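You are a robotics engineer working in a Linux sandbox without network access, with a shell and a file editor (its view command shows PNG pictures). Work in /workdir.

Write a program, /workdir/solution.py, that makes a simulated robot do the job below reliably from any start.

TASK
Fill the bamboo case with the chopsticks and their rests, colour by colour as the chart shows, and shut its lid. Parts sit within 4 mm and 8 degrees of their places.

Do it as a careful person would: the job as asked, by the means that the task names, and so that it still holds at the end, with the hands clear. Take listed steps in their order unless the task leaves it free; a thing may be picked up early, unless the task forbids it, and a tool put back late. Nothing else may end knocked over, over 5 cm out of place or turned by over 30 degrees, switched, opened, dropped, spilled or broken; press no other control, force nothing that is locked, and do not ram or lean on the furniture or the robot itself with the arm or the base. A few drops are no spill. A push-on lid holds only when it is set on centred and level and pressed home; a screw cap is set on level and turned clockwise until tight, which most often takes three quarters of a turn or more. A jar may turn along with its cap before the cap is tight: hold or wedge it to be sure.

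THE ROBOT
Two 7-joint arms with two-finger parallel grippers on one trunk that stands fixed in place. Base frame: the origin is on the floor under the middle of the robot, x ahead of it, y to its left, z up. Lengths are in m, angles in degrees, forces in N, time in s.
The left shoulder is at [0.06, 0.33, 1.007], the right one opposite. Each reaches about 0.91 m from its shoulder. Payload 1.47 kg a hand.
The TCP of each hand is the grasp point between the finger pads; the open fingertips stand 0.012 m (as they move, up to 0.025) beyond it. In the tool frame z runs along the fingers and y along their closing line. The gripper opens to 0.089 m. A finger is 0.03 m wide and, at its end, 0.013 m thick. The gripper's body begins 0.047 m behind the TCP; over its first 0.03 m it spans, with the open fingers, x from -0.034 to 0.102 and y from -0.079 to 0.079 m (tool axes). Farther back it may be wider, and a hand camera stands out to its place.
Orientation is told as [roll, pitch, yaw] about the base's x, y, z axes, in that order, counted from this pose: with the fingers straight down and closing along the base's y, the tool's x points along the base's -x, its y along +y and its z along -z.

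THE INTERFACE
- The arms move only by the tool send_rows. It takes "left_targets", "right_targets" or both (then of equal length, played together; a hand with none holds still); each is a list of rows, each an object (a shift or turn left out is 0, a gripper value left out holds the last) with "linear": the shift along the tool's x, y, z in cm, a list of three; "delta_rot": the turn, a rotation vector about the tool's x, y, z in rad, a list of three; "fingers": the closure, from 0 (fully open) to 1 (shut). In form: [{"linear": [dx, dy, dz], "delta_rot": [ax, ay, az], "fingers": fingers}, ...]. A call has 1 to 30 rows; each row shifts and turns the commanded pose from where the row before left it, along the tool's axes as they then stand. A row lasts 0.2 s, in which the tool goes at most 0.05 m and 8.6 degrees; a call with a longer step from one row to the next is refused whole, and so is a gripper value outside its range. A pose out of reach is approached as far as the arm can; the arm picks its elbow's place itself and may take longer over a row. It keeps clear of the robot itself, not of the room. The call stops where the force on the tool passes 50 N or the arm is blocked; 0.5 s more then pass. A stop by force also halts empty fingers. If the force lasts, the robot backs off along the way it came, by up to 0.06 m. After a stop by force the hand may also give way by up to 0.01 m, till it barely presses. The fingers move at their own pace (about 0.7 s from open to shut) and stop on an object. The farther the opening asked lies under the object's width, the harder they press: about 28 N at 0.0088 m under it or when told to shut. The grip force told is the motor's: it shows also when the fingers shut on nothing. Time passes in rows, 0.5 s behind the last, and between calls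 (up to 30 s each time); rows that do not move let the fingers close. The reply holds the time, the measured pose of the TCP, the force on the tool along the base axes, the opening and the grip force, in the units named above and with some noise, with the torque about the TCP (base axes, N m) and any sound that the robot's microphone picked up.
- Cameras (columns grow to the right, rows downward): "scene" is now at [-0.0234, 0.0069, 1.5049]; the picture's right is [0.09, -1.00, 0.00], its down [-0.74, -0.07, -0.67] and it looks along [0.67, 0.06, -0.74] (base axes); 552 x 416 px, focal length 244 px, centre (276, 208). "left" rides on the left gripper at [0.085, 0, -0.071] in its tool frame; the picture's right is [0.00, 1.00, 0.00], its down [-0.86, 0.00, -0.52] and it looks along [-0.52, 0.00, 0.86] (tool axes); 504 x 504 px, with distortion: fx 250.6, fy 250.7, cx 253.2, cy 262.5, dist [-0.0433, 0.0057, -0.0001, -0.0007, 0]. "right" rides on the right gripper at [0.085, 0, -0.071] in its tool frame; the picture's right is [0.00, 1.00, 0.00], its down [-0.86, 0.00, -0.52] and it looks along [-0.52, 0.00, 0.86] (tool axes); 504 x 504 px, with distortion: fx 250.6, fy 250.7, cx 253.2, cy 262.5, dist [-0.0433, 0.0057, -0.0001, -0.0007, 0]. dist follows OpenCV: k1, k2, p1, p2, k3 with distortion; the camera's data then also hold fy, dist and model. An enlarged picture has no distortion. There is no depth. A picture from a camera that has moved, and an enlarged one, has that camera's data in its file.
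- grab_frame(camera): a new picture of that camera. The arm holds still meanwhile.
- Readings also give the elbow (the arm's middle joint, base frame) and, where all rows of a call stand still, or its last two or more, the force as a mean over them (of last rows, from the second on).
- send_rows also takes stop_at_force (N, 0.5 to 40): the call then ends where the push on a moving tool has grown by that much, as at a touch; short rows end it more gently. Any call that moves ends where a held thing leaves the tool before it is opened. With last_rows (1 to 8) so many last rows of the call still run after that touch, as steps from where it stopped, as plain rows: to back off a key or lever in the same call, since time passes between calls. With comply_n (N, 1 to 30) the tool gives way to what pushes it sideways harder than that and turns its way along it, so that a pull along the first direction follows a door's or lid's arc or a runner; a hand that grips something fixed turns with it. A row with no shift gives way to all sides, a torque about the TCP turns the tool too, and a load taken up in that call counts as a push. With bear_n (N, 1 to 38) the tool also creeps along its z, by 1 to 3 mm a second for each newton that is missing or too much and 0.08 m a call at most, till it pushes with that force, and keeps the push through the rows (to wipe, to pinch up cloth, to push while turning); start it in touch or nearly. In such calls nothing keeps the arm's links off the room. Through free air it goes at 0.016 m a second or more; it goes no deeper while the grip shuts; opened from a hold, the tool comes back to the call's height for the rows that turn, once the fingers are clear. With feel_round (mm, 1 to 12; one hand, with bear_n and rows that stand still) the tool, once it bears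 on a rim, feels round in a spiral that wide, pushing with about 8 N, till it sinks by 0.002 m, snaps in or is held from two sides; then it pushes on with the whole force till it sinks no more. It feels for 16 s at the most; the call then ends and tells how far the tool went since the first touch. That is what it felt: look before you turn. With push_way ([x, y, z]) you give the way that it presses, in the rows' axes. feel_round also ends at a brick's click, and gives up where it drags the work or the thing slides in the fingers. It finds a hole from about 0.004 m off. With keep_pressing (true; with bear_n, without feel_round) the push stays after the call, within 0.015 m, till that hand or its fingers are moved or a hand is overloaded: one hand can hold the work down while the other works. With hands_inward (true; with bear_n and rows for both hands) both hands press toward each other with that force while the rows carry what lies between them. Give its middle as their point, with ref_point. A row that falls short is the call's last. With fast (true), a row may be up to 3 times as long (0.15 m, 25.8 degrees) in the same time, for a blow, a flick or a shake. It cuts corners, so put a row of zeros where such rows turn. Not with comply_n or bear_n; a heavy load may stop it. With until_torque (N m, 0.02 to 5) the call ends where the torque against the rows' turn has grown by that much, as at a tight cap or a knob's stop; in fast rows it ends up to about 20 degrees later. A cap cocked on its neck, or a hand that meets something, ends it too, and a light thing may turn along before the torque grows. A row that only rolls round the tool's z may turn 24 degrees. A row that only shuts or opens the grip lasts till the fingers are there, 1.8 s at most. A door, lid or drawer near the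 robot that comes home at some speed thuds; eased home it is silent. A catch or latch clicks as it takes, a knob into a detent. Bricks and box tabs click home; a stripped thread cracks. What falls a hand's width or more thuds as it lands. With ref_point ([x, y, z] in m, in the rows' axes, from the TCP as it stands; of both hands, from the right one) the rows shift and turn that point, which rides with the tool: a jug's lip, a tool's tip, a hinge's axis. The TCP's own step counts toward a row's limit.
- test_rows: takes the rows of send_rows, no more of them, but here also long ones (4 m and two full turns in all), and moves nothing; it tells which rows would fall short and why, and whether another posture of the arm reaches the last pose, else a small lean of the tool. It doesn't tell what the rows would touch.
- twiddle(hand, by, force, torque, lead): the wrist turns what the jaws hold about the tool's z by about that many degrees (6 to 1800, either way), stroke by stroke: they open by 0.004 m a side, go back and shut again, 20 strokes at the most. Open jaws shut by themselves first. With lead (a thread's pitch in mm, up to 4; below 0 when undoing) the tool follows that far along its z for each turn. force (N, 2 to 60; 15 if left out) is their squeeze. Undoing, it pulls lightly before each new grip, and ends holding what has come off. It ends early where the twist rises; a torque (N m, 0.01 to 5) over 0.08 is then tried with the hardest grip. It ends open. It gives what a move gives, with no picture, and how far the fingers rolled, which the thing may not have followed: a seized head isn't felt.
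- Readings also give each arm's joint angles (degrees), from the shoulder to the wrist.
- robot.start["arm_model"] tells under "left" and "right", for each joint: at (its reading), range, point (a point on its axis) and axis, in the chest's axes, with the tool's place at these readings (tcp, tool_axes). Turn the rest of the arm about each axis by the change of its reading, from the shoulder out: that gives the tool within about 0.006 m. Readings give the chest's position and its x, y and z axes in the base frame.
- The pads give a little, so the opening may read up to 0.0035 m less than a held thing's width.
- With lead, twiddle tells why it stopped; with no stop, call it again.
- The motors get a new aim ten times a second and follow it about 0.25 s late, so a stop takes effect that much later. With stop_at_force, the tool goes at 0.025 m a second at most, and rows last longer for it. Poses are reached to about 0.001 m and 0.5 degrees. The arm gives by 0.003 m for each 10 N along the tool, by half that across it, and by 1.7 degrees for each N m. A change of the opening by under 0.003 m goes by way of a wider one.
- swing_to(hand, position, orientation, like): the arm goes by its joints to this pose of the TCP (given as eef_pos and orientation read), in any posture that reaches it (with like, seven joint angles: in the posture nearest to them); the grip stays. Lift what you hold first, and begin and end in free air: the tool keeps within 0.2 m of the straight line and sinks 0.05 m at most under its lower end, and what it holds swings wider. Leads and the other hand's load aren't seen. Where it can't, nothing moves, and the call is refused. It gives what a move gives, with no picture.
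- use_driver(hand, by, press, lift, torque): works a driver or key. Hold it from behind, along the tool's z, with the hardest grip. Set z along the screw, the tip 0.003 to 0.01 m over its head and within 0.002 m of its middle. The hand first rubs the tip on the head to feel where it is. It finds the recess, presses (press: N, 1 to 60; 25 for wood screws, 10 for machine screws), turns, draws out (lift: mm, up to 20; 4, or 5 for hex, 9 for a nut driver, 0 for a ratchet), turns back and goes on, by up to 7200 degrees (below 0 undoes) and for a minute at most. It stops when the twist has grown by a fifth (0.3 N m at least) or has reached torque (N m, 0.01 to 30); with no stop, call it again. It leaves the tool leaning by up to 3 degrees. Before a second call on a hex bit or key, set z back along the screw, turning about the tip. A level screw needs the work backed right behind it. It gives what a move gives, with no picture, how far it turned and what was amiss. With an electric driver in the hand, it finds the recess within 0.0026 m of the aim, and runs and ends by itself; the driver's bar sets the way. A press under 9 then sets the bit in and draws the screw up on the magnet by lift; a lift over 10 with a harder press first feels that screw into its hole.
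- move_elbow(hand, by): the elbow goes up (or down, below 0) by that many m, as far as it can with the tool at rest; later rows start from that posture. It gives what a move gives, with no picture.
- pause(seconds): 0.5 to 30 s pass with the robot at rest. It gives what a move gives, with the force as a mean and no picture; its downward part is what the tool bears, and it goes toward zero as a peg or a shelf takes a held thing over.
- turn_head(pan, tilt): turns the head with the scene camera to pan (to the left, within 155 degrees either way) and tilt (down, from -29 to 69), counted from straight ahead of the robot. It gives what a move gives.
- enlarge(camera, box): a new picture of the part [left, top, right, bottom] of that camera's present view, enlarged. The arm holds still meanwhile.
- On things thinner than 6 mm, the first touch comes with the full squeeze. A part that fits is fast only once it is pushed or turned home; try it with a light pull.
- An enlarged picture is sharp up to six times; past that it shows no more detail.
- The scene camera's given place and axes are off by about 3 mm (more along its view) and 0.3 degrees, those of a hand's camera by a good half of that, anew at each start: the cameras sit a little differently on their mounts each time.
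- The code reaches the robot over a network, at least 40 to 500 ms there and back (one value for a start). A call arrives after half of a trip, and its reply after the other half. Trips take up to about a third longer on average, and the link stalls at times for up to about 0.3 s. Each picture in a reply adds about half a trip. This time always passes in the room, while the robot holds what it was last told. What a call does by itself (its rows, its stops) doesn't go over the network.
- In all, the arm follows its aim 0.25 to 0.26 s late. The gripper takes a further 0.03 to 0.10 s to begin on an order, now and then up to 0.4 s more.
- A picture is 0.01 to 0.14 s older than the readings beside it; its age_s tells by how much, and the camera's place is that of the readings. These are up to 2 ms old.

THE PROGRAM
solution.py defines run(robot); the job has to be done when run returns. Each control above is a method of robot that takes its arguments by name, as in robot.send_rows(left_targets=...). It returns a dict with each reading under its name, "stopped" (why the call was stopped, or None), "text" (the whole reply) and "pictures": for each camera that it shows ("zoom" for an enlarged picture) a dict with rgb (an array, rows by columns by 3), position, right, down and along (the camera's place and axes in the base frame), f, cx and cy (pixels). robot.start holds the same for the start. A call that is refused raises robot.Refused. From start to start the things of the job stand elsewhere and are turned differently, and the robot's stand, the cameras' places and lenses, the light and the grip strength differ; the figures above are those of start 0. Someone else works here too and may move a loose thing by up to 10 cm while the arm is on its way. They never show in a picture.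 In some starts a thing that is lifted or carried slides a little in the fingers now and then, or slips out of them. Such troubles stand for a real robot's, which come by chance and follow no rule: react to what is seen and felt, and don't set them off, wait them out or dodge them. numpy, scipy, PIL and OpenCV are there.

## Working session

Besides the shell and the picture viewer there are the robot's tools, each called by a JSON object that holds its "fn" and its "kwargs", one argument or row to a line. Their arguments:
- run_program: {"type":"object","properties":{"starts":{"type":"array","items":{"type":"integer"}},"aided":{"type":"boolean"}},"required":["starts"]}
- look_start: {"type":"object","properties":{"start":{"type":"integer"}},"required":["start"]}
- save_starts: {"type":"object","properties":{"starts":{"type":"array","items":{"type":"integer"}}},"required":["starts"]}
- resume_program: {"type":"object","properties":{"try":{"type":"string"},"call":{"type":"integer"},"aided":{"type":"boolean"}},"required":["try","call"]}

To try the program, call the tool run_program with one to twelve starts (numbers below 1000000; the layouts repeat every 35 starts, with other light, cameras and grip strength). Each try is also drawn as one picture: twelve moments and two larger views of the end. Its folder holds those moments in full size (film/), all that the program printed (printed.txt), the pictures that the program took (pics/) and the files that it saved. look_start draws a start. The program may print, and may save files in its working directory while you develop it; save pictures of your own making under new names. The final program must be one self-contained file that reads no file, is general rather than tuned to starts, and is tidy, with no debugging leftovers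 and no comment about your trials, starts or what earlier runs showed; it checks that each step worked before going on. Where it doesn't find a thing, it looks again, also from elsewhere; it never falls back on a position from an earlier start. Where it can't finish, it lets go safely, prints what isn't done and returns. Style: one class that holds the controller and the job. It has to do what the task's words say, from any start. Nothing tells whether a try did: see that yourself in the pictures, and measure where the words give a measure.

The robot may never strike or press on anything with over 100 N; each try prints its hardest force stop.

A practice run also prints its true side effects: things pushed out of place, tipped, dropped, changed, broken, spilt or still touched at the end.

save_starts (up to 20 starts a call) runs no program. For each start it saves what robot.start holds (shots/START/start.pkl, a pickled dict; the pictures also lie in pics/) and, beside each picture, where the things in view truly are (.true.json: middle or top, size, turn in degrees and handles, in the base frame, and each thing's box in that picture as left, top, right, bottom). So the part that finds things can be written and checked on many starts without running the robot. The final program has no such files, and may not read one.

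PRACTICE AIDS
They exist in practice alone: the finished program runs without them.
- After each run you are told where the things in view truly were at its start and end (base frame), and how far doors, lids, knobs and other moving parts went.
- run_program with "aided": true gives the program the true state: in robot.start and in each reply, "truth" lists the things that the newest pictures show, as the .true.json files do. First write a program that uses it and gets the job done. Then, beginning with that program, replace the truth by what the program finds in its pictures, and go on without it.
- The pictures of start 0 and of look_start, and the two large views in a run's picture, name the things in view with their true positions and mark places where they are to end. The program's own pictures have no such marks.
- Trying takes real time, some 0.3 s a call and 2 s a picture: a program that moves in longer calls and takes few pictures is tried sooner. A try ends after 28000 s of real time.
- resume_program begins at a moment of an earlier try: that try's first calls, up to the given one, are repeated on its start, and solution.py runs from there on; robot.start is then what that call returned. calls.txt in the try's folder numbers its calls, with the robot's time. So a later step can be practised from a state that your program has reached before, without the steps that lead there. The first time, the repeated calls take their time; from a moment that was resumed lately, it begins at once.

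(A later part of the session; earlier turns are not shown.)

```bash
cd /workdir; cat src/c_plan.py src/d_act.py
```

```text
    # ------------------------------------------------------------------ choosing grips

    @staticmethod
    def load(part):
        """The held part as a thick segment in tool axes."""
        p, R = part.in_hand
        half, radius = (STICK_HALF, BUTT_RADIUS) if part.kind == "chopstick" else (0.016, 0.012)
        return p - half * R[:, 0], p + half * R[:, 0], radius

    def grips(self, part):
        """Ways to hold the part: the tool's pose in the part's axes, the width there, and a cost."""
        stick = part.kind == "chopstick"
        spots = (-0.045, -0.025, 0.0, 0.025, 0.045) if stick else (0.0,)
        grips = []
        for side, spot, pitch in product((0, 180), spots, (0, -10, 10, -20, 20, -30, 30)):
            R = turn("y", pitch) @ turn("z", side) @ FINGERS_DOWN
            slant = abs(np.sin(np.radians(pitch)))
            width = 2 * float(stick_radius(spot)) if stick else 2 * REST_HALF[1]
            centre = part.pose[0] + spot * part.pose[1][:, 0]
            depth = min(0.0038 + 0.003 * slant, max(centre[2] - self.ground([centre])[0] - 0.0008, 0.0015)) if stick else 0.0015
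            tips = np.array([spot + (0 if stick else -0.012 * R[0, 2]), 0, 0.014 * slant - depth])
            cost = (pitch / 18) ** 2 + (((spot - 0.01) / 0.045) ** 2 if stick else 0)
            grips.append(Record(pose=(tips - fingertip(width) * R[:, 2], R), width=width, cost=cost, name=(side, spot)))
        return sorted(grips, key=lambda grip: grip.cost)

    @staticmethod
    def hand_pose(part_pose, grip, roll=0.0):
        (p, R), (q, S) = part_pose, grip.pose
        R = R @ turn("x", roll)
        return p + R @ q, R @ S

    @staticmethod
    def backed(pose, distance, rise=0.0):
        return pose[0] - distance * pose[1][:, 2] + rise * UP, pose[1]

    def best_pick(self, hand, part, grip, balls):
        """The easiest way to take the part with this grip: a round stick may be taken at any roll."""
        best = None
        for roll in (0, -10, 10, -20, 20, -27, 27, -34, 34, -41, 41) if part.kind == "chopstick" else (0,):
            cost = (roll / 20) ** 2
            pose = self.hand_pose(part.pose, grip, roll)
            lifted = self.backed(pose, 0.0, 0.012)
            stations = [pose, lifted, self.backed(lifted, 0.04), self.backed(pose, 0.06)]
            arms = [self.posture(hand, station) for station in stations]
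            if None in arms or (best and cost + arms[0].strain >= best.cost):
                continue
            for gap, price in ((0.010, 0.0), (0.006, 0.7), (0.0035, 2.5)):
                opening = grip.width + gap
                room = self.clearance(hand, pose, opening, balls)
                if room > 0.0008:
                    room = min([room] + [self.clearance(hand, station, opening, balls) for station in stations[1:]])
                total = cost + price + arms[0].strain + max(0, 0.003 - room) / 0.001
                if room > 0.0008 and (best is None or total < best.cost):
                    best = Record(roll=roll, opening=opening, cost=total)
                if room > 0.003:
                    break
        return best

    def best_drop(self, hand, part, grip, seat, balls):
        """The gentlest way to let the part go at its seat: its roll there, and its height over the seat."""
        stick = part.kind == "chopstick"
        rolls = (0, -7, 7, -14, 14, -21, 21, -28, 28) if stick else (0, -4, 4, -8, 8, -11, 11)
        heights = (0.001, 0.0025, 0.004, 0.0055, 0.007) if stick else (0.0,)
        opening = grip.width + 0.0035
        best = None
        for flip, roll in product((0,) if stick else (0, 180), rolls):
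            cost = (roll / (25 if stick else 4)) ** 2
            base = seat[0] + (0 if stick else REST_HALF[1] * abs(np.sin(np.radians(roll)))) * UP
            pose = self.hand_pose((base, seat[1] @ turn("z", flip)), grip, roll)
            arms = [self.posture(hand, station) for station in (pose, self.backed(pose, 0, 0.03), self.backed(pose, 0.05))]
            if None in arms:
                continue
            for height in heights:
                total = cost + arms[0].strain + height / 0.002
                if best and total >= best.cost:
                    break
                room = self.clearance(hand, self.backed(pose, 0, height), opening, balls)
                total += max(0, 0.002 - room) / 0.0005
                if room > 0.0002 and (best is None or total < best.cost):
                    best = Record(pose=(base + height * UP, seat[1] @ turn("z", flip)), roll=roll, cost=total)
        return best

    def plan_transfer(self, part, seat, picks, enough=0.0):
        """The best plan, or the first that is good enough, to take the part to the seat with one hand.
        picks keeps what is known of the ways to take the part where it lies."""
        balls = self.obstacles(without=part)
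        there = self.part_balls(part, seat)
        for other in self.parts:
            if other is not part and other.pose and cdist(there[:, :3], self.part_balls(other)[:, :3]).min() < 0.005:
                return None
        best = None
        for index, (grip, hand) in enumerate(product(self.grips(part), HANDS)):
            if best and best.cost < max(grip.cost + 0.5, enough):
                break
            if index not in picks:
                picks[index] = self.best_pick(hand, part, grip, balls)
            drop = picks[index] and self.best_drop(hand, part, grip, seat, balls)
            if drop:
                cost = grip.cost + picks[index].cost + drop.cost + 1.5 * part.failures[hand, grip.name]
                if best is None or cost < best.cost:
                    best = Record(part=part, hand=hand, grip=grip, pick=picks[index], seat=seat, drop=drop, cost=cost)
        return best

    def plan_righting(self, part):
        """A plan that takes a toppled rest by its ends and gives it most of a quarter turn toward upright."""
        p, R = part.pose
        balls = self.obstacles(without=part)
        width = 2 * REST_HALF[0]
        senses = {90: (-1,), 180: (-1, 1), 270: (1,)}[part.roll]
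        for (swing, lean), sense, side, hand in product(((80, 40), (80, 25), (80, 55), (65, 20), (65, 45), (65, 5), (65, 60)),
                                                        senses, (90, -90), HANDS):
            S = turn("x", -sense * lean) @ turn("z", side) @ FINGERS_DOWN
            tips = -0.0035 * S[:, 2] + 0.009 * np.sin(np.radians(lean)) * UP
            grip = Record(pose=(tips - fingertip(width) * S[:, 2], S), width=width, name="ends")
            drop = Record(pose=(p + 0.004 * UP, R @ turn("x", sense * swing)), roll=0)
            poses = [self.backed(self.hand_pose(pose, grip), distance) for pose in (part.pose, drop.pose) for distance in (0, 0.06)]
            if all(self.clearance(hand, pose, width + 0.008, balls) > 0.001 for pose in poses):
                return Record(part=part, hand=hand, grip=grip, pick=Record(roll=0, opening=width + 0.008), seat=None, drop=drop, cost=9)
        return None

    def stopovers(self, part):
        """Free places where a part may be set down on its way."""
        empty = [slot for slot in self.slots[::-1] if not slot.part]
        places = [self.seat(slot) for slot in empty if slot.kind == part.kind and not part.roll]
        if part.kind == "rest":
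            floor = [self.from_case([u, slot.v, FLOOR + REST_HALF[2]]) for slot in empty if slot.kind == "rest" for u in (0.0, 0.06)]
            places = [(p, turn("z", yaw)) for p in self.vacated + floor for yaw in (0, 90, 45, 135)] + places
        return places + [pose for pose in self.racked if part.kind == "chopstick"]

    def plan_next(self, part, seat):
        """The next step that brings the part nearer to its seat: straight there, upright, or to a stopover."""
        def onward(picks, enough):
            return self.plan_righting(part) if part.roll else self.plan_transfer(part, seat, picks, enough)

        picks, here = {}, part.pose
        plan = onward(picks, 0.0)
        for stop in [] if plan else self.stopovers(part):
            first = self.plan_transfer(part, stop, picks, np.inf)
            part.pose = stop
            possible = first and onward({}, np.inf)
            part.pose = here
            if possible:
                return self.plan_transfer(part, stop, picks)
        return plan

    def plan_room(self, part, slot):
        """A small slide of the case over free table after which the part can be brought to its slot, or None."""
        p, R = here = self.case
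        seated = [slot.part for slot in self.slots]
        things = np.vstack(self.fixtures + [self.part_balls(other) for other in self.parts if other.pose and other not in seated])
        for way in (0, -1, 0), (1, -1, 0), (-1, -1, 0), (1, 0, 0), (-1, 0, 0):
            shift = self.home + SLIDE * R @ unit(way) - p
            self.place_case((p + shift, R))
            ahead = (things[:, :3] - p) @ shift > 0
            gaps = box_distance(self.to_case(things[ahead, :3]), *CASE_BOX)
            possible = np.linalg.norm(shift) > 0.01 and gaps.min(initial=1) > 0.015 and self.plan_next(part, self.seat(slot))
            self.place_case(here)
            if possible:
                return shift
        return None

    def seat(self, slot):
        place = (STICK_U, slot.v, STICK_Z) if slot.kind == "chopstick" else (POCKET_U, slot.v, FLOOR + REST_HALF[2])
        return self.from_case(place), self.case[1]

    # ------------------------------------------------------------------ taking and putting down

    def examine(self, hand, part, poses, opening=None):
        """Looks at the part from the poses and notes how it lies. Tells whether it is where it was thought to be."""
        (p, R), roll = part.pose, part.roll
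        pictures = [self.snap(hand) for pose in poses if pose is not None and self.travel(hand, pose, opening)][::-1]
        if not pictures:
            return False
        if self.in_case(p) and not self.track_case(pictures[::-1]):
            self.regain_case()
            return False
        result = self.fit_part(part, pictures, part.pose, roll, (0.007,) + FINE)
        if result.share < 0.75:
            result = max(result, self.best_stance(part, pictures, part.pose), key=lambda result: result.share)
        for slot in self.slots:
            if slot.kind == part.kind and np.linalg.norm(self.seat(slot)[0] - p) < 0.007:
                seated = self.fit_seat(part, pictures, self.seat(slot))
                log('    seat %.2f free %.2f' % (seated.share, result.share), np.round(1000 * (seated.pose[0] - self.seat(slot)[0]) @ self.case[1], 1), np.round(1000 * (result.pose[0] - self.seat(slot)[0]) @ self.case[1], 1), np.round(np.degrees(rotvec(self.case[1].T @ result.pose[1])), 1))
                result = seated if seated.share > result.share - 0.1 else result
        newest = self.match(pictures[:1], partial(self.part_outline, part, result.roll), result.pose)
        log('    examine', part.colour, part.kind, '%.2f %.2f' % (result.share, newest), result.roll, np.round(1000 * (result.pose[0] - p) @ R, 1), np.round(np.degrees(rotvec(R.T @ result.pose[1])), 1), self.err(part, result.pose))
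        if result.share > 0.45 and newest > 0.3:
            part.pose, part.roll = result.pose, result.roll
        elif not any(self.spot_part(part, some, p[:2] - 0.15, p[:2] + 0.15) for some in (pictures, pictures[:1])):
            return False
        return part.roll == roll and np.linalg.norm(part.pose[0] - p) < 0.006 and abs(part.pose[1][:, 0] @ R[:, 0]) > 0.99

    def aside(self, hand, part, hover, opening):
        """A pose beside the hover from which the part is well seen at another angle."""
        (p, R), balls = hover, self.obstacles()
        back = -0.04 if part.kind == "chopstick" and part.pose[1][:, 0] @ R[:, 0] < 0 else 0.0
        for x, y, z in [(x, side * y, z) for y, z in ((0.06, -0.025), (0.04, -0.04), (0.06, 0.0)) for x in (back, 0.0)
                        for side in sorted((-1, 1), key=lambda side: -side * R[2, 1])] + [(-0.05, 0, -0.03), (0.04, 0, -0.04), (0, 0, -0.06)]:
            pose = p + R @ [x, y, z], R
            if self.clearance(hand, pose, opening, balls) > 0.008:
                return pose
        return None

    def holds(self, hand):
        return self.opening(hand) > 0.002

    def take(self, plan):
        """Looks closely at the part, grips it and lifts it. Tells whether the hand holds it."""
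        part, hand, grip, opening = plan.part, plan.hand, plan.grip, plan.pick.opening
        hover = self.backed(self.hand_pose(part.pose, grip, plan.pick.roll), 0.05)
        part.failures[hand, grip.name] += 1
        facing = part.pose[1][:, 0]
        if not self.examine(hand, part, [self.aside(hand, part, hover, opening), hover], opening):
            return False
        if part.pose[1][:, 0] @ facing < 0 or np.linalg.norm(self.aim[hand][0] - hover[0]) > 0.01:
            return False
        pose = self.hand_pose(part.pose, grip, plan.pick.roll)
        pose = self.backed(pose, 0.0, max(0.0, 0.0003 - self.headroom(pose, grip.width)))
        short = self.creep(hand, pose, -pose[1][:, 2], touch=5)
        width = self.set_fingers(hand, 0.0) if short < 0.004 else 0.0
        log('    gripped %.4f of %.4f' % (width, grip.width), self.reading[hand + '_contact_force'])
        if abs(width - grip.width) < 0.0035 + 0.1 * grip.width and self.holds(hand):
            p, R = self.pose(hand)
            S = R.T @ part.pose[1] @ turn("x", plan.pick.roll)
            if grip.name != "ends":
                S = cv2.Rodrigues(np.cross(S[:, 0], unit(S[:, 0] * [1, 0, 1])))[0] @ S
            part.in_hand = R.T @ (part.pose[0] - p) * [1, 0, 1], S
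            plan.origin, self.held[hand] = self.aim[hand], part
            lifted = self.backed(self.aim[hand], 0.0, 0.012)
            self.move(hand, [lifted, self.backed(lifted, 0.02), self.backed(lifted, 0.04)], step=0.007)
            log('    lifted', self.opening(hand), self.reading[hand + '_contact_force'])
            if self.holds(hand):
                self.note_vacancy(part)
                return True
        self.let_go(hand, opening)
        return False

    def note_vacancy(self, part):
        if not self.in_case(part.pose[0]):
            if part.kind == "rest":
                self.vacated.append(part.pose[0])
            elif self.is_racked(part):
                self.racked.append(part.pose)

    def is_racked(self, part):
        p, R = part.pose
        return part.kind == "chopstick" and abs(p[2] - self.table - STICK_Z) < 0.004 and abs(R[2, 0]) < 0.02

    def let_go(self, hand, opening):
        self.held[hand] = None
        self.set_fingers(hand, opening)
        self.move(hand, [self.backed(self.aim[hand], 0.05)], step=0.012)

    def carried(self, hand):
        """The pose of the part in this hand."""
        (p, R), (q, S) = self.pose(hand), self.held[hand].in_hand
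        return p + R @ q, R @ S

    def check_hold(self, hand, picture):
        """Notes whether the part has slid lengthwise between the fingers."""
        part = self.held[hand]
        outline, (p, R) = partial(self.part_outline, part, part.roll), self.carried(hand)
        pose = self.fit([picture], outline, (p, R), (0.004, 0.0005, 0.001, 0, 0.03, 0.01), (0.008,) + FINE)
        slid = (pose[0] - p) @ R[:, 0]
        log('    hold %.2f %.2f' % (self.match([picture], outline, (p, R)), self.match([picture], outline, pose)), np.round(1000 * (pose[0] - p) @ R, 1), np.round(np.degrees(rotvec(R.T @ pose[1])), 1), 'exp', self.err(part, (p, R)))
        if abs(slid) > 0.002 and self.match([picture], outline, pose) > 0.7:
            q, S = part.in_hand
            part.in_hand = q + slid * S[:, 0], S

    def put(self, plan):
        """Carries the part to its seat and lets it go there. Tells whether it came so far."""
        part, hand, drop = plan.part, plan.hand, plan.drop
        in_case, origin = self.in_case(drop.pose[0]), part.pose
        anchor = self.to_case(drop.pose[0]), self.case[1].T @ drop.pose[1]

        def goal():
            p, R = (self.from_case(anchor[0]), self.case[1] @ anchor[1]) if in_case else drop.pose
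            R = R @ turn("x", drop.roll) @ part.in_hand[1].T
            return p - R @ part.in_hand[0], R

        touches = 0
        for _ in range(5):
            hover = self.backed(goal(), 0.0, 0.03)
            if not self.travel(hand, hover) or not self.holds(hand):
                break
            part.pose, picture = self.carried(hand), self.snap(hand)
            self.check_hold(hand, picture)
            if in_case and not self.track_case([picture]):
                self.regain_case()
            elif np.linalg.norm(goal()[0] + 0.03 * UP - hover[0]) < 0.008:
                touches += 1
                if self.creep(hand, goal(), UP, touch=3) < 0.003 or touches == 2 or not self.holds(hand):
                    break
                self.move(hand, [hover], step=0.01)
        arrived = np.linalg.norm(self.pose(hand)[0] - goal()[0]) < 0.015
        if not arrived and self.holds(hand):
            part.pose = origin
            self.put_back(plan)
        elif not arrived:
            log('    SLIPPED')
            part.pose = self.held[hand] = None
        else:
            p, R = self.carried(hand)
            part.pose = np.r_[p[:2], plan.seat[0][2] if plan.seat else origin[0][2]], level_axes(R[:, 0])
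            self.let_go(hand, plan.grip.width + 0.0035)
        return arrived

    def put_back(self, plan):
        """Sets a part that can't be delivered down where it was taken."""
        hand, pose = plan.hand, plan.origin
        log('    PUT BACK')
        if self.travel(hand, self.backed(pose, 0.04, 0.012)):
            self.move(hand, [self.backed(pose, 0.0, 0.012), self.backed(pose, 0.0, 0.001)], step=0.01, touch=3)
            self.let_go(hand, plan.pick.opening)
        else:
            self.set_down(hand)

    def set_down(self, hand):
        """Lowers what the hand holds till it touches, and lets it go."""
        part = self.held[hand]
        if self.holds(hand):
            self.glide(hand, (self.table - self.carried(hand)[0][2]) * UP, touch=3)
        part.pose = None
        self.let_go(hand, self.opening(hand) + 0.006)

    def slide_case(self, shift):
        """Takes the case by its front wall and draws it over the table."""
        balls = self.obstacles()
        balls = balls[~((abs(self.to_case(balls[:, :3])[:, 1] + HALF_V - WALL / 2) < 0.004) & (balls[:, 2] < self.table + RIM))]
        for u, pitch, side, hand in product((0.0, 0.03, 0.06), (0, -20, 20), (0, 180), HANDS):
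            R = self.case[1] @ turn("y", pitch) @ turn("z", side) @ FINGERS_DOWN
            pose = self.from_case([u, WALL / 2 - HALF_V, RIM - 0.007]) - fingertip(WALL) * R[:, 2], R
            arms = [self.posture(hand, station) for station in (pose, (pose[0] + shift, R))]
            if None not in arms and max(arm.strain for arm in arms) < 0.5 and self.clearance(hand, pose, 0.014, balls) > 0.001:
                if not self.travel(hand, self.backed(pose, 0.05), opening=0.014):
                    continue
                if self.creep(hand, pose, -R[:, 2], touch=5) < 0.003 and self.set_fingers(hand, 0.0) > 0.002:
                    start = self.pose(hand)[0]
                    self.glide(hand, shift, step=0.004, touch=25)
                    log('    slid', np.round(1000 * (self.pose(hand)[0] - start), 1), self.reading[hand + '_contact_force'])
                    self.place_case((self.case[0] + (self.pose(hand)[0] - start) * [1, 1, 0], self.case[1]))
                self.let_go(hand, 0.014)
                self.regain_case()
                return
```

```bash
cd /workdir; cat src/e_lid.py src/f_see.py
```

```text
    # ------------------------------------------------------------------ the lid

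    def straddle(self, way, degrees, slant, skew, reach):
        """The hand's pose and opening with a side edge of the lid loosely between its fingers."""
        origin = self.from_case(self.lid_point(way.side * HALF_U, way.radius, LID_THICK / 2, degrees))
        inward, radial, normal = (self.case[1] @ v for v in (
            [-way.side, 0, 0], turn("x", -degrees) @ [0, -1, 0], turn("x", -degrees) @ UP))
        c, s = np.cos(np.radians(slant)), np.sin(np.radians(slant))
        opening = (LID_THICK + 0.008 + reach * abs(s) / c) / c
        y, ahead = s * inward + c * normal, c * inward - s * normal
        z = np.cos(np.radians(skew)) * ahead - np.sin(np.radians(skew)) * radial
        x = np.cross(y, z)
        corner = origin + (reach + opening / 2 * abs(s)) * inward - reach * s / c / 2 * normal
        p = corner - fingertip(opening) * z - 0.0155 * np.tanh(20 * x @ ahead) * x
        return (p, np.stack([way.facing * x, way.facing * y, z], 1)), opening

    def lid_stations(self, way):
        """Lid angle, hand pose and opening, from the open lid to just short of shut."""
        stations = []
        last = np.degrees((0.003 + LID_REACH / np.cos(np.radians(WEDGE)) / np.sin(np.radians(WEDGE))) / way.radius)
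        for degrees in np.linspace(self.lid_angle, last, 30):
            t = np.clip((LID_OPEN - degrees) / 95, 0, 1)
            slant, skew = way.slant + t * (WEDGE - way.slant), way.skew + t * (way.last_skew - way.skew)
            stations.append((degrees, *self.straddle(way, degrees, slant, skew, LID_REACH)))
        return stations

    def lid_ways(self):
        balls = self.obstacles(lid=False)
        ways = []
        for hand, side, facing, radius, slant, skew, last_skew in product(
                HANDS, (-1, 1), (-1, 1), (0.18, 0.14), (0, -25, -40, -55), (0, 25, 50), (0, -30, 30)):
            way = Record(hand=hand, side=side, facing=facing, radius=radius, slant=slant, skew=skew, last_skew=last_skew)
            first = self.straddle(way, self.lid_angle, slant, skew, LID_REACH)[0]
            if self.posture(hand, first) is None:
                continue
            stations = self.lid_stations(way)[::-3]
            arms = [self.posture(hand, pose) for _, pose, _ in stations] + [self.posture(hand, self.backed(first, 0.04))]
            if None not in arms:
                way.cost = max(arm.strain for arm in arms) + (slant / 50) ** 2 + (skew / 60) ** 2 + (last_skew / 40) ** 2 + (0.18 - radius) / 0.06
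                ways.append(way)
        for way in sorted(ways, key=lambda way: way.cost):
            stations = self.lid_stations(way)
            if all(self.clearance(way.hand, pose, opening, balls) > 0.001 for _, pose, opening in stations):
                yield way, stations

    def lower_lid(self, way, stations):
        """Leads the lid down between the fingers, then draws the lower finger from under it."""
        hand, (_, first, opening) = way.hand, stations[0]
        log('lid', way)
        if not self.travel(hand, self.backed(first, 0.045), opening):
            return
        free = self.move(hand, [first], step=0.01, touch=4)
        log('  in', self.reading['stopped'], self.reading[hand + '_contact_force'])
        for k in range(1, len(stations), 3):
            if free:
                _, poses, openings = zip(*stations[k:k + 3])
                free = self.move(hand, poses, step=0.01, opening=max(openings), touch=10)
                log('  arc %.0f' % stations[k][0], np.round(1000 * (self.pose(hand)[0] - poses[-1][0]), 1), self.reading['stopped'], self.reading[hand + '_contact_force'], self.opening(hand))
        if free:
            out = self.case[1] @ [way.side * np.sin(np.radians(WEDGE)), 0, -np.cos(np.radians(WEDGE))]
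            self.glide(hand, 0.014 * out, step=0.0005, touch=5)
            log('  out', self.reading['stopped'], self.reading[hand + '_contact_force'])
        self.move(hand, [self.backed(self.aim[hand], 0.06)], step=0.01)
        self.lid_angle = 0.0 if free else self.lid_angle

    def shut_lid(self):
        for attempt in range(4):
            if self.lid_angle < 1.0:
                return
            choice = next(islice(self.lid_ways(), attempt, None), None) if self.lid_angle > 20 else None
            if choice:
                self.lower_lid(*choice)
            elif self.lid_angle > 20:
                break
            self.regain_case()
        if self.lid_angle >= 1.0:
            raise RuntimeError("the lid won't shut")

    # ------------------------------------------------------------------ pictures

    def picture(self, camera, data):
        """A picture with its camera's data and, for each pixel, how like wood and each colour it is."""
        rgb = cv2.GaussianBlur(np.asarray(data["rgb"], np.float32), (0, 0), 0.6)
        r, g, b = np.moveaxis(np.log(rgb + 6), 2, 0)
        grey = (2 - (abs(r - g - 0.03) + abs(g - b - 0.03)) / 0.22).clip(0, 1)
        like = {"wood": r - b, "black": 0.6 * grey * ((np.median(g[::4, ::4]) - g).clip(0) + (r - b + 0.1).clip(0, 0.2)),
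                "red": (r - g - 0.6 * abs(g - b) - 0.15).clip(0), "yellow": (g - b - 1.2 * abs(r - g) - 0.17).clip(0),
                "green": 1.5 * (g - np.maximum(r, b) - 0.02).clip(0), "blue": 1.5 * (b - np.maximum(r, g) - 0.13).clip(0)}
        return Record(camera=camera, rgb=rgb, like=like, light=0.12 * (r + g + b), eye=np.array(data["position"], float),
                      axes=np.array([data["right"], data["down"], data["along"]], float).T,
                      focal=np.array([data["f"], data.get("fy", data["f"])]), centre=np.array([data["cx"], data["cy"]]),
                      lens=data.get("dist", [0] * 5), hand=(self.pose(camera), self.opening(camera)) if camera in HANDS else None)

    def snap(self, camera):
        return self.picture(camera, self.robot.grab_frame(camera=camera)["pictures"][camera])

    def panorama(self, points=None):
        """The scene camera's picture, three times enlarged and made sharp round the points."""
        whole = self.robot.grab_frame(camera="scene")["pictures"]["scene"]
        size = np.array(np.shape(whole["rgb"])[1::-1])
        canvas = cv2.resize(np.float32(whole["rgb"]), None, fx=3, fy=3, interpolation=cv2.INTER_CUBIC)
        if points is not None:
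            pixels, tile = self.project(self.picture("scene", whole), points), size // 3
            low, high = np.clip(pixels.min(0), 0, size - tile), np.clip(pixels.max(0) - tile, 0, size - tile)
            counts = np.ceil(np.maximum(high - low, 0) / (tile - 4)).astype(int) + 1
            for corner in product(*(np.linspace(a, b, n) if n > 1 else [(a + b) / 2] for a, b, n in zip(low, high, counts))):
                box = [int(v) for v in (*corner, *(corner + tile))]
                zoom = self.robot.enlarge(camera="scene", box=box)["pictures"]["zoom"]
                scale = 3 * whole["f"] / zoom["f"]
                shift = [3 * whole[c] - scale * (zoom[c] - 0.5) - 0.5 for c in ("cx", "cy")]
                warp = np.column_stack([scale * np.eye(2), shift])
                left, top, right, bottom = 3 * np.array(box) + [2, 2, -2, -2]
                sharp = cv2.warpAffine(np.float32(zoom["rgb"]), warp, (right, bottom), flags=cv2.INTER_CUBIC,
                                       borderMode=cv2.BORDER_REPLICATE)[top:, left:]
                region = canvas[top:bottom, left:right]
                region[:] = sharp * np.median((region + 1) / (sharp.clip(0) + 1))
        return self.picture("scene", {**whole, "rgb": canvas.clip(0, 255), **{key: 3 * whole[key] for key in ("f", "cx", "cy")}})

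    def station(self, picture):
        """The camera's place and axes, put right by what is known of its mount."""
        mount = self.mounts[picture.camera]
        return picture.eye + picture.axes @ mount[:3], picture.axes @ cv2.Rodrigues(mount[3:])[0]

    def project(self, picture, points):
        eye, axes = self.station(picture)
        local = (np.asarray(points, float) - eye) @ axes
        x, y = np.moveaxis(local[..., :2] / np.maximum(local[..., 2:], 0.01), -1, 0).clip(-2, 2)
        k1, k2, p1, p2, k3 = picture.lens
        r2 = x * x + y * y
        gain = 1 + r2 * (k1 + r2 * (k2 + r2 * k3)) + 2 * (p1 * y + p2 * x)
        return picture.centre + picture.focal * np.stack([x * gain + p2 * r2, y * gain + p1 * r2], -1)

    @staticmethod
    def sample(image, pixels):
        at = np.float32(pixels - 0.5)
        return cv2.remap(image, at[..., 0], at[..., 1], cv2.INTER_LINEAR, borderMode=cv2.BORDER_REPLICATE)

    def in_sight(self, picture, points):
        """Which points lie in the picture, hidden neither by the case and its lid nor by the camera's own hand."""
        eye = self.station(picture)[0]
        pixels = self.project(picture, points)
        seen = ((pixels > 6) & (pixels < np.array(picture.rgb.shape[1::-1]) - 6)).all(1)
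        seen &= np.linalg.norm(points - eye, axis=1) < 0.0025 * picture.focal[0]
        solids = [(self.case, CASE_BOXES), (self.lid_pose(self.lid_angle), LID_BOXES)]
        if picture.hand:
            pose, opening = picture.hand
            tip, pad = fingertip(opening), opening / 2 + 0.0007
            boxes = [[-0.036, 0.036, -0.07, 0.07, -0.1, -0.045]]
            for side in (-1, 1):
                boxes.append([-0.017, 0.017, *sorted((side * pad, side * (pad + 0.015))), tip - 0.06, tip + 0.001])
                boxes.append([-0.02, 0.02, *sorted((side * (pad + 0.004), side * (pad + 0.05))), -0.05, tip - 0.03])
            solids.append((pose, np.array(boxes)))
        for (p, R), boxes in solids:
            seen &= ~crosses((points - p) @ R, (eye - p) @ R, boxes)
        return seen

    # ------------------------------------------------------------------ outlines
    # An outline is a list of (points, tangents, outward directions, colour inside, half width) in the
    # thing's axes, as seen from an eye that is given in those axes. An edge has no width, a thin shaft has.

    def case_outline(self, eye):
        """The edges between the case's wood and its lining or the table, save where a part hides them."""
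        balls = np.vstack([np.zeros((0, 4))] + [self.part_balls(part)[::2] for part in self.parts if part.pose])
        screens = self.to_case(balls[:, :3]) - eye
        u, v, bar = HALF_U - WALL, HALF_V - WALL, 0.003
        ends = [DIVIDER_U + bar, RAILS_U[0] - bar, RAILS_U[0] + bar, RAILS_U[1] - bar, RAILS_U[1] + bar, u]
        rings = [(-HALF_U, HALF_U, -HALF_V, HALF_V, 1, 0.0, (RIM, RIM, None, RIM))]
        rings += [(ends[i], ends[i + 1], -v, v, -1, FLOOR, (RIM, right, RIM, left))
                  for i, left, right in ((0, DIVIDER_TOP, None), (2, None, None), (4, None, RIM))]
        rings += [(POCKET_U - POCKET_HALF[0], POCKET_U + POCKET_HALF[0], row - POCKET_HALF[1], row + POCKET_HALF[1],
                   -1, FLOOR, (POCKET_TOP,) * 4) for row in ROW_PITCH * np.arange(-2, 3)]
        outline = []
        for u0, u1, v0, v1, sense, foot, tops in rings:
            corners = np.array([(u0, v0, 0), (u1, v0, 0), (u1, v1, 0), (u0, v1, 0)])
            for a, b, top in zip(corners, np.roll(corners, -1, 0), tops):
                along = unit(b - a)
                outward = sense * np.cross(along, UP)
                height = foot if (eye - a) @ outward > 0 else top
                if height is not None:
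                    points = line(a + 0.005 * along, b - 0.005 * along, 0.01) + height * UP
                    beside = (screens ** 2).sum(1) - (unit(points - eye) @ screens.T) ** 2
                    outline.append((points[(beside > (balls[:, 3] + 0.003) ** 2).all(1)], along, outward, "wood", 0.0))
        return outline

    @staticmethod
    def lid_outline(eye):
        corners = np.array([(-HALF_U, 0, 0), (-HALF_U, -LID_LENGTH, 0), (HALF_U, -LID_LENGTH, 0), (HALF_U, 0, 0)])
        outline = []
        for a, b in zip(corners, corners[1:]):
            outward = np.cross(unit(b - a), UP)
            depth = LID_THICK * (((eye - a) @ outward > 0) != (eye[2] > 0))
            outline.append((line(a + 0.1 * (b - a), b - 0.1 * (b - a), 0.012) + depth * UP, b - a, outward, "wood", 0.0))
        return outline

    @staticmethod
    def rest_outline(colour, roll):
        """The border of the face that looks up: the glaze mirrors too much on the others."""
        a, half, h = REST_HALF - 0.0002
        t = np.linspace(-1, 1, 13)
        rims = [np.column_stack(np.broadcast_arrays(a * t, y, z)) @ turn("x", roll).T
                for y in (-half, half) for z in (-h, h - SADDLE * (1 - t * t))]
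        near, far = sorted(sorted(rims, key=lambda rim: -rim[0, 2])[:2], key=lambda rim: rim[0, 1])
        x, y, _ = np.eye(3)
        outline = [(rim[1:-1], rim[2:] - rim[:-2], side * y, colour, 0.0) for rim, side in ((near, -1), (far, 1))]
        return outline + [(np.linspace(near[i], far[i], 8)[1:-1], y, end * x, colour, 0.0) for i, end in ((0, -1), (-1, 1))]

    def part_outline(self, part, roll, eye):
        if part.kind == "rest":
            return self.rest_outline(part.colour, roll)
        x = np.array([1.0, 0.0, 0.0])
        toward = unit(eye * [0, 1, 1])
        across = np.cross(x, toward)
        shaft = line((0.004 - STICK_HALF) * x, (BAND_START - 0.004) * x, 0.005)
        band = line((BAND_START + 0.004) * x, (STICK_HALF - 0.004) * x, 0.005)
        spread = np.linspace(-0.3, 0.3, 3)[:, None] * across
        butt = STICK_HALF * x + BUTT_RADIUS * (spread + np.sign(STICK_HALF - eye[0]) * 0.8 * toward)
        outline = [(band + side * BUTT_RADIUS * across, x, side * across, part.colour, 0.0) for side in (-1, 1)]
        outline += [(shaft, x, across, "wood", stick_radius(shaft[:, :1])), (butt, across, x, part.colour, 0.0),
                    (BAND_START * x + BUTT_RADIUS * (spread + toward), across, -x, part.colour, 0.0)]
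        point_stands_out = part.pose and not self.in_case(part.pose[0])
        return outline + [(POINT_RADIUS * spread - STICK_HALF * x, across, -x, "wood", 0.0)] * bool(point_stands_out)

    # ------------------------------------------------------------------ fitting outlines to pictures

    def edges(self, picture, outline, pose, radius):
        """Seeks the picture's edges within the radius of the outline. Gives the points of the outline that
        are in sight, their image's gradient across the edge, and how many pixels off the edge lies (or nan)."""
        p, R = pose
        eye = self.station(picture)[0]
        pieces = outline((eye - p) @ R)
        local, tangents, outward, half = (np.vstack([np.broadcast_to(piece[i], piece[0].shape) for piece in pieces]) for i in (0, 1, 2, 4))
        colours = np.array([piece[3] for piece in pieces for _ in piece[0]])
        points = p + local @ R.T
        seen = self.in_sight(picture, points + 0.0015 * unit(eye - points))
        points, tangents, outward, colours = points[seen], tangents[seen] @ R.T, outward[seen] @ R.T, colours[seen]
        if not seen.any():
            return Record(points=points, colours=colours, gradient=points, miss=np.zeros(0))
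        pixels = self.project(picture, points)
        motion = (self.project(picture, points[:, None] + 1e-4 * np.eye(3)) - pixels[:, None]) / 1e-4
        along = unit(np.einsum("nk,nkj->nj", tangents, motion))
        normal = along[:, ::-1] * [1, -1]
        normal *= np.sign(np.einsum("nk,nkj,nj->n", outward, motion, normal))[:, None]
        gradient = np.einsum("nkj,nj->nk", motion, normal)
        steps = np.linspace(-1, 1, 41)
        scale = np.linalg.norm(gradient, axis=1, keepdims=True)
        offsets, half = np.maximum(radius * scale, 2.0) * steps, half[seen, :1] * scale

        def drop(image, span, shift=0.0):
            return sum(sign * self.sample(image, pixels[:, None] + (offsets + shift - sign * span)[..., None] * normal[:, None]
                                          + side * along[:, None]) for sign in (-1, 1) for side in (-1, 0, 1)) / 3

        gate = sum(drop(picture.like[colour], 2.0) * (colours == colour)[:, None] for colour in set(colours))
        gate = np.maximum(gate, drop(picture.light, 2.0) * (colours != "wood")[:, None])
        strength = np.linalg.norm(drop(picture.rgb, 0.8), axis=2) * np.clip((gate - 0.02) / 0.12, 0, 1)
        strength *= np.clip(gate, 0.05, 1) ** (1 if radius > 0.002 else 0)
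        if half.any():
            ridge = (drop(picture.like["wood"], 1.5, half) - drop(picture.like["wood"], 1.5, -half)).clip(0) / 2
            gate, strength = np.where(half > 0, ridge, gate), np.where(half > 0, 100 * ridge ** 2 + ridge * 10, strength)
        best = (np.sqrt(strength) * np.exp(-0.5 * steps ** 2)).argmax(1)[:, None]
        peak, at = (np.take_along_axis(values, best, 1) for values in (strength, offsets))
        weights = np.maximum(strength - 0.6 * peak, 0) * (abs(offsets - at) < 1.5) + 1e-9
        found = (np.take_along_axis(gate, best, 1) > 0.06) & (peak > 0.5) & (abs(steps[best]) < 1)
        miss = np.where(found[:, 0], (weights * offsets).sum(1) / weights.sum(1), np.nan)
        return Record(points=points, colours=colours, gradient=gradient, miss=miss)

    def fit(self, pictures, outline, pose, leeway, radii, calibrate=False):
        """Moves the pose, within its leeway (m and rad, own axes), till the outline lies on the pictures' edges.
        Each of the radii is a round that seeks the edges so far off. To calibrate, the mounts move too."""
        cameras = sorted(self.mounts) if calibrate else []
        leeway = np.r_[leeway, [v for camera in cameras for v in MOUNT_LEEWAY]] + 1e-7
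        total = np.r_[np.zeros(6), [v for camera in cameras for v in self.mounts[camera]]]
        for radius in radii:
            p, R = pose
            rows, misses, scales = [], [], []
            for picture in pictures:
                edges = self.edges(picture, outline, pose, radius)
                points, gradient, miss = edges.points, edges.gradient, edges.miss
                eye, axes = self.station(picture)
                row = [gradient @ R, np.cross(points - p, gradient) @ R]
                for camera in cameras:
                    row += [-(camera == picture.camera) * v @ axes for v in (gradient, np.cross(points - eye, gradient))]
                found = ~np.isnan(miss)
                rows.append(np.hstack(row)[found])
                misses.append(miss[found])
                scales.append(np.maximum(0.3 * radius * np.linalg.norm(gradient[found], axis=1), 0.5))
            J, miss, scale = np.vstack(rows) * leeway, np.concatenate(misses), np.concatenate(scales)
            step = np.zeros(len(leeway))
            for widen in (3, 2, 1, 1, 1):
                weight = 1 / ((widen * scale) ** 2 + (miss - J @ step) ** 2)
                step = np.linalg.solve((J.T * weight) @ J + np.eye(len(step)), J.T @ (weight * miss) - total / leeway)
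            step *= leeway
            total += step
            pose = p + R @ step[:3], R @ cv2.Rodrigues(step[3:6])[0]
            self.mounts.update(zip(cameras, total[6:].reshape(-1, 6).copy()))
        return pose

    def match(self, pictures, outline, pose, doubt=0.0):
        """The share of the outline that the pictures bear out, for the colour that fares worst.
        Where little of it is in sight, the share leans toward the doubt."""
        found = [self.edges(picture, outline, pose, 0.0015) for picture in pictures]
        good = np.concatenate([abs(edges.miss) < np.maximum(0.001 * np.linalg.norm(edges.gradient, axis=1), 1.0) for edges in found])
        groups = [np.concatenate([edges.colours == colour for edges in found]) for colour in {piece[3] for piece in outline(UP)}]
        return min((good[group].sum() + doubt * max(16 - group.sum(), 0)) / max(group.sum(), 16) for group in groups)

    def lid_pose(self, degrees):
        """The lid's axes: x along the hinge, y from the free edge to the hinge, z out of its outer face."""
        return self.from_case([0, HINGE_V, HINGE_Z]), self.case[1] @ turn("x", -degrees)
```

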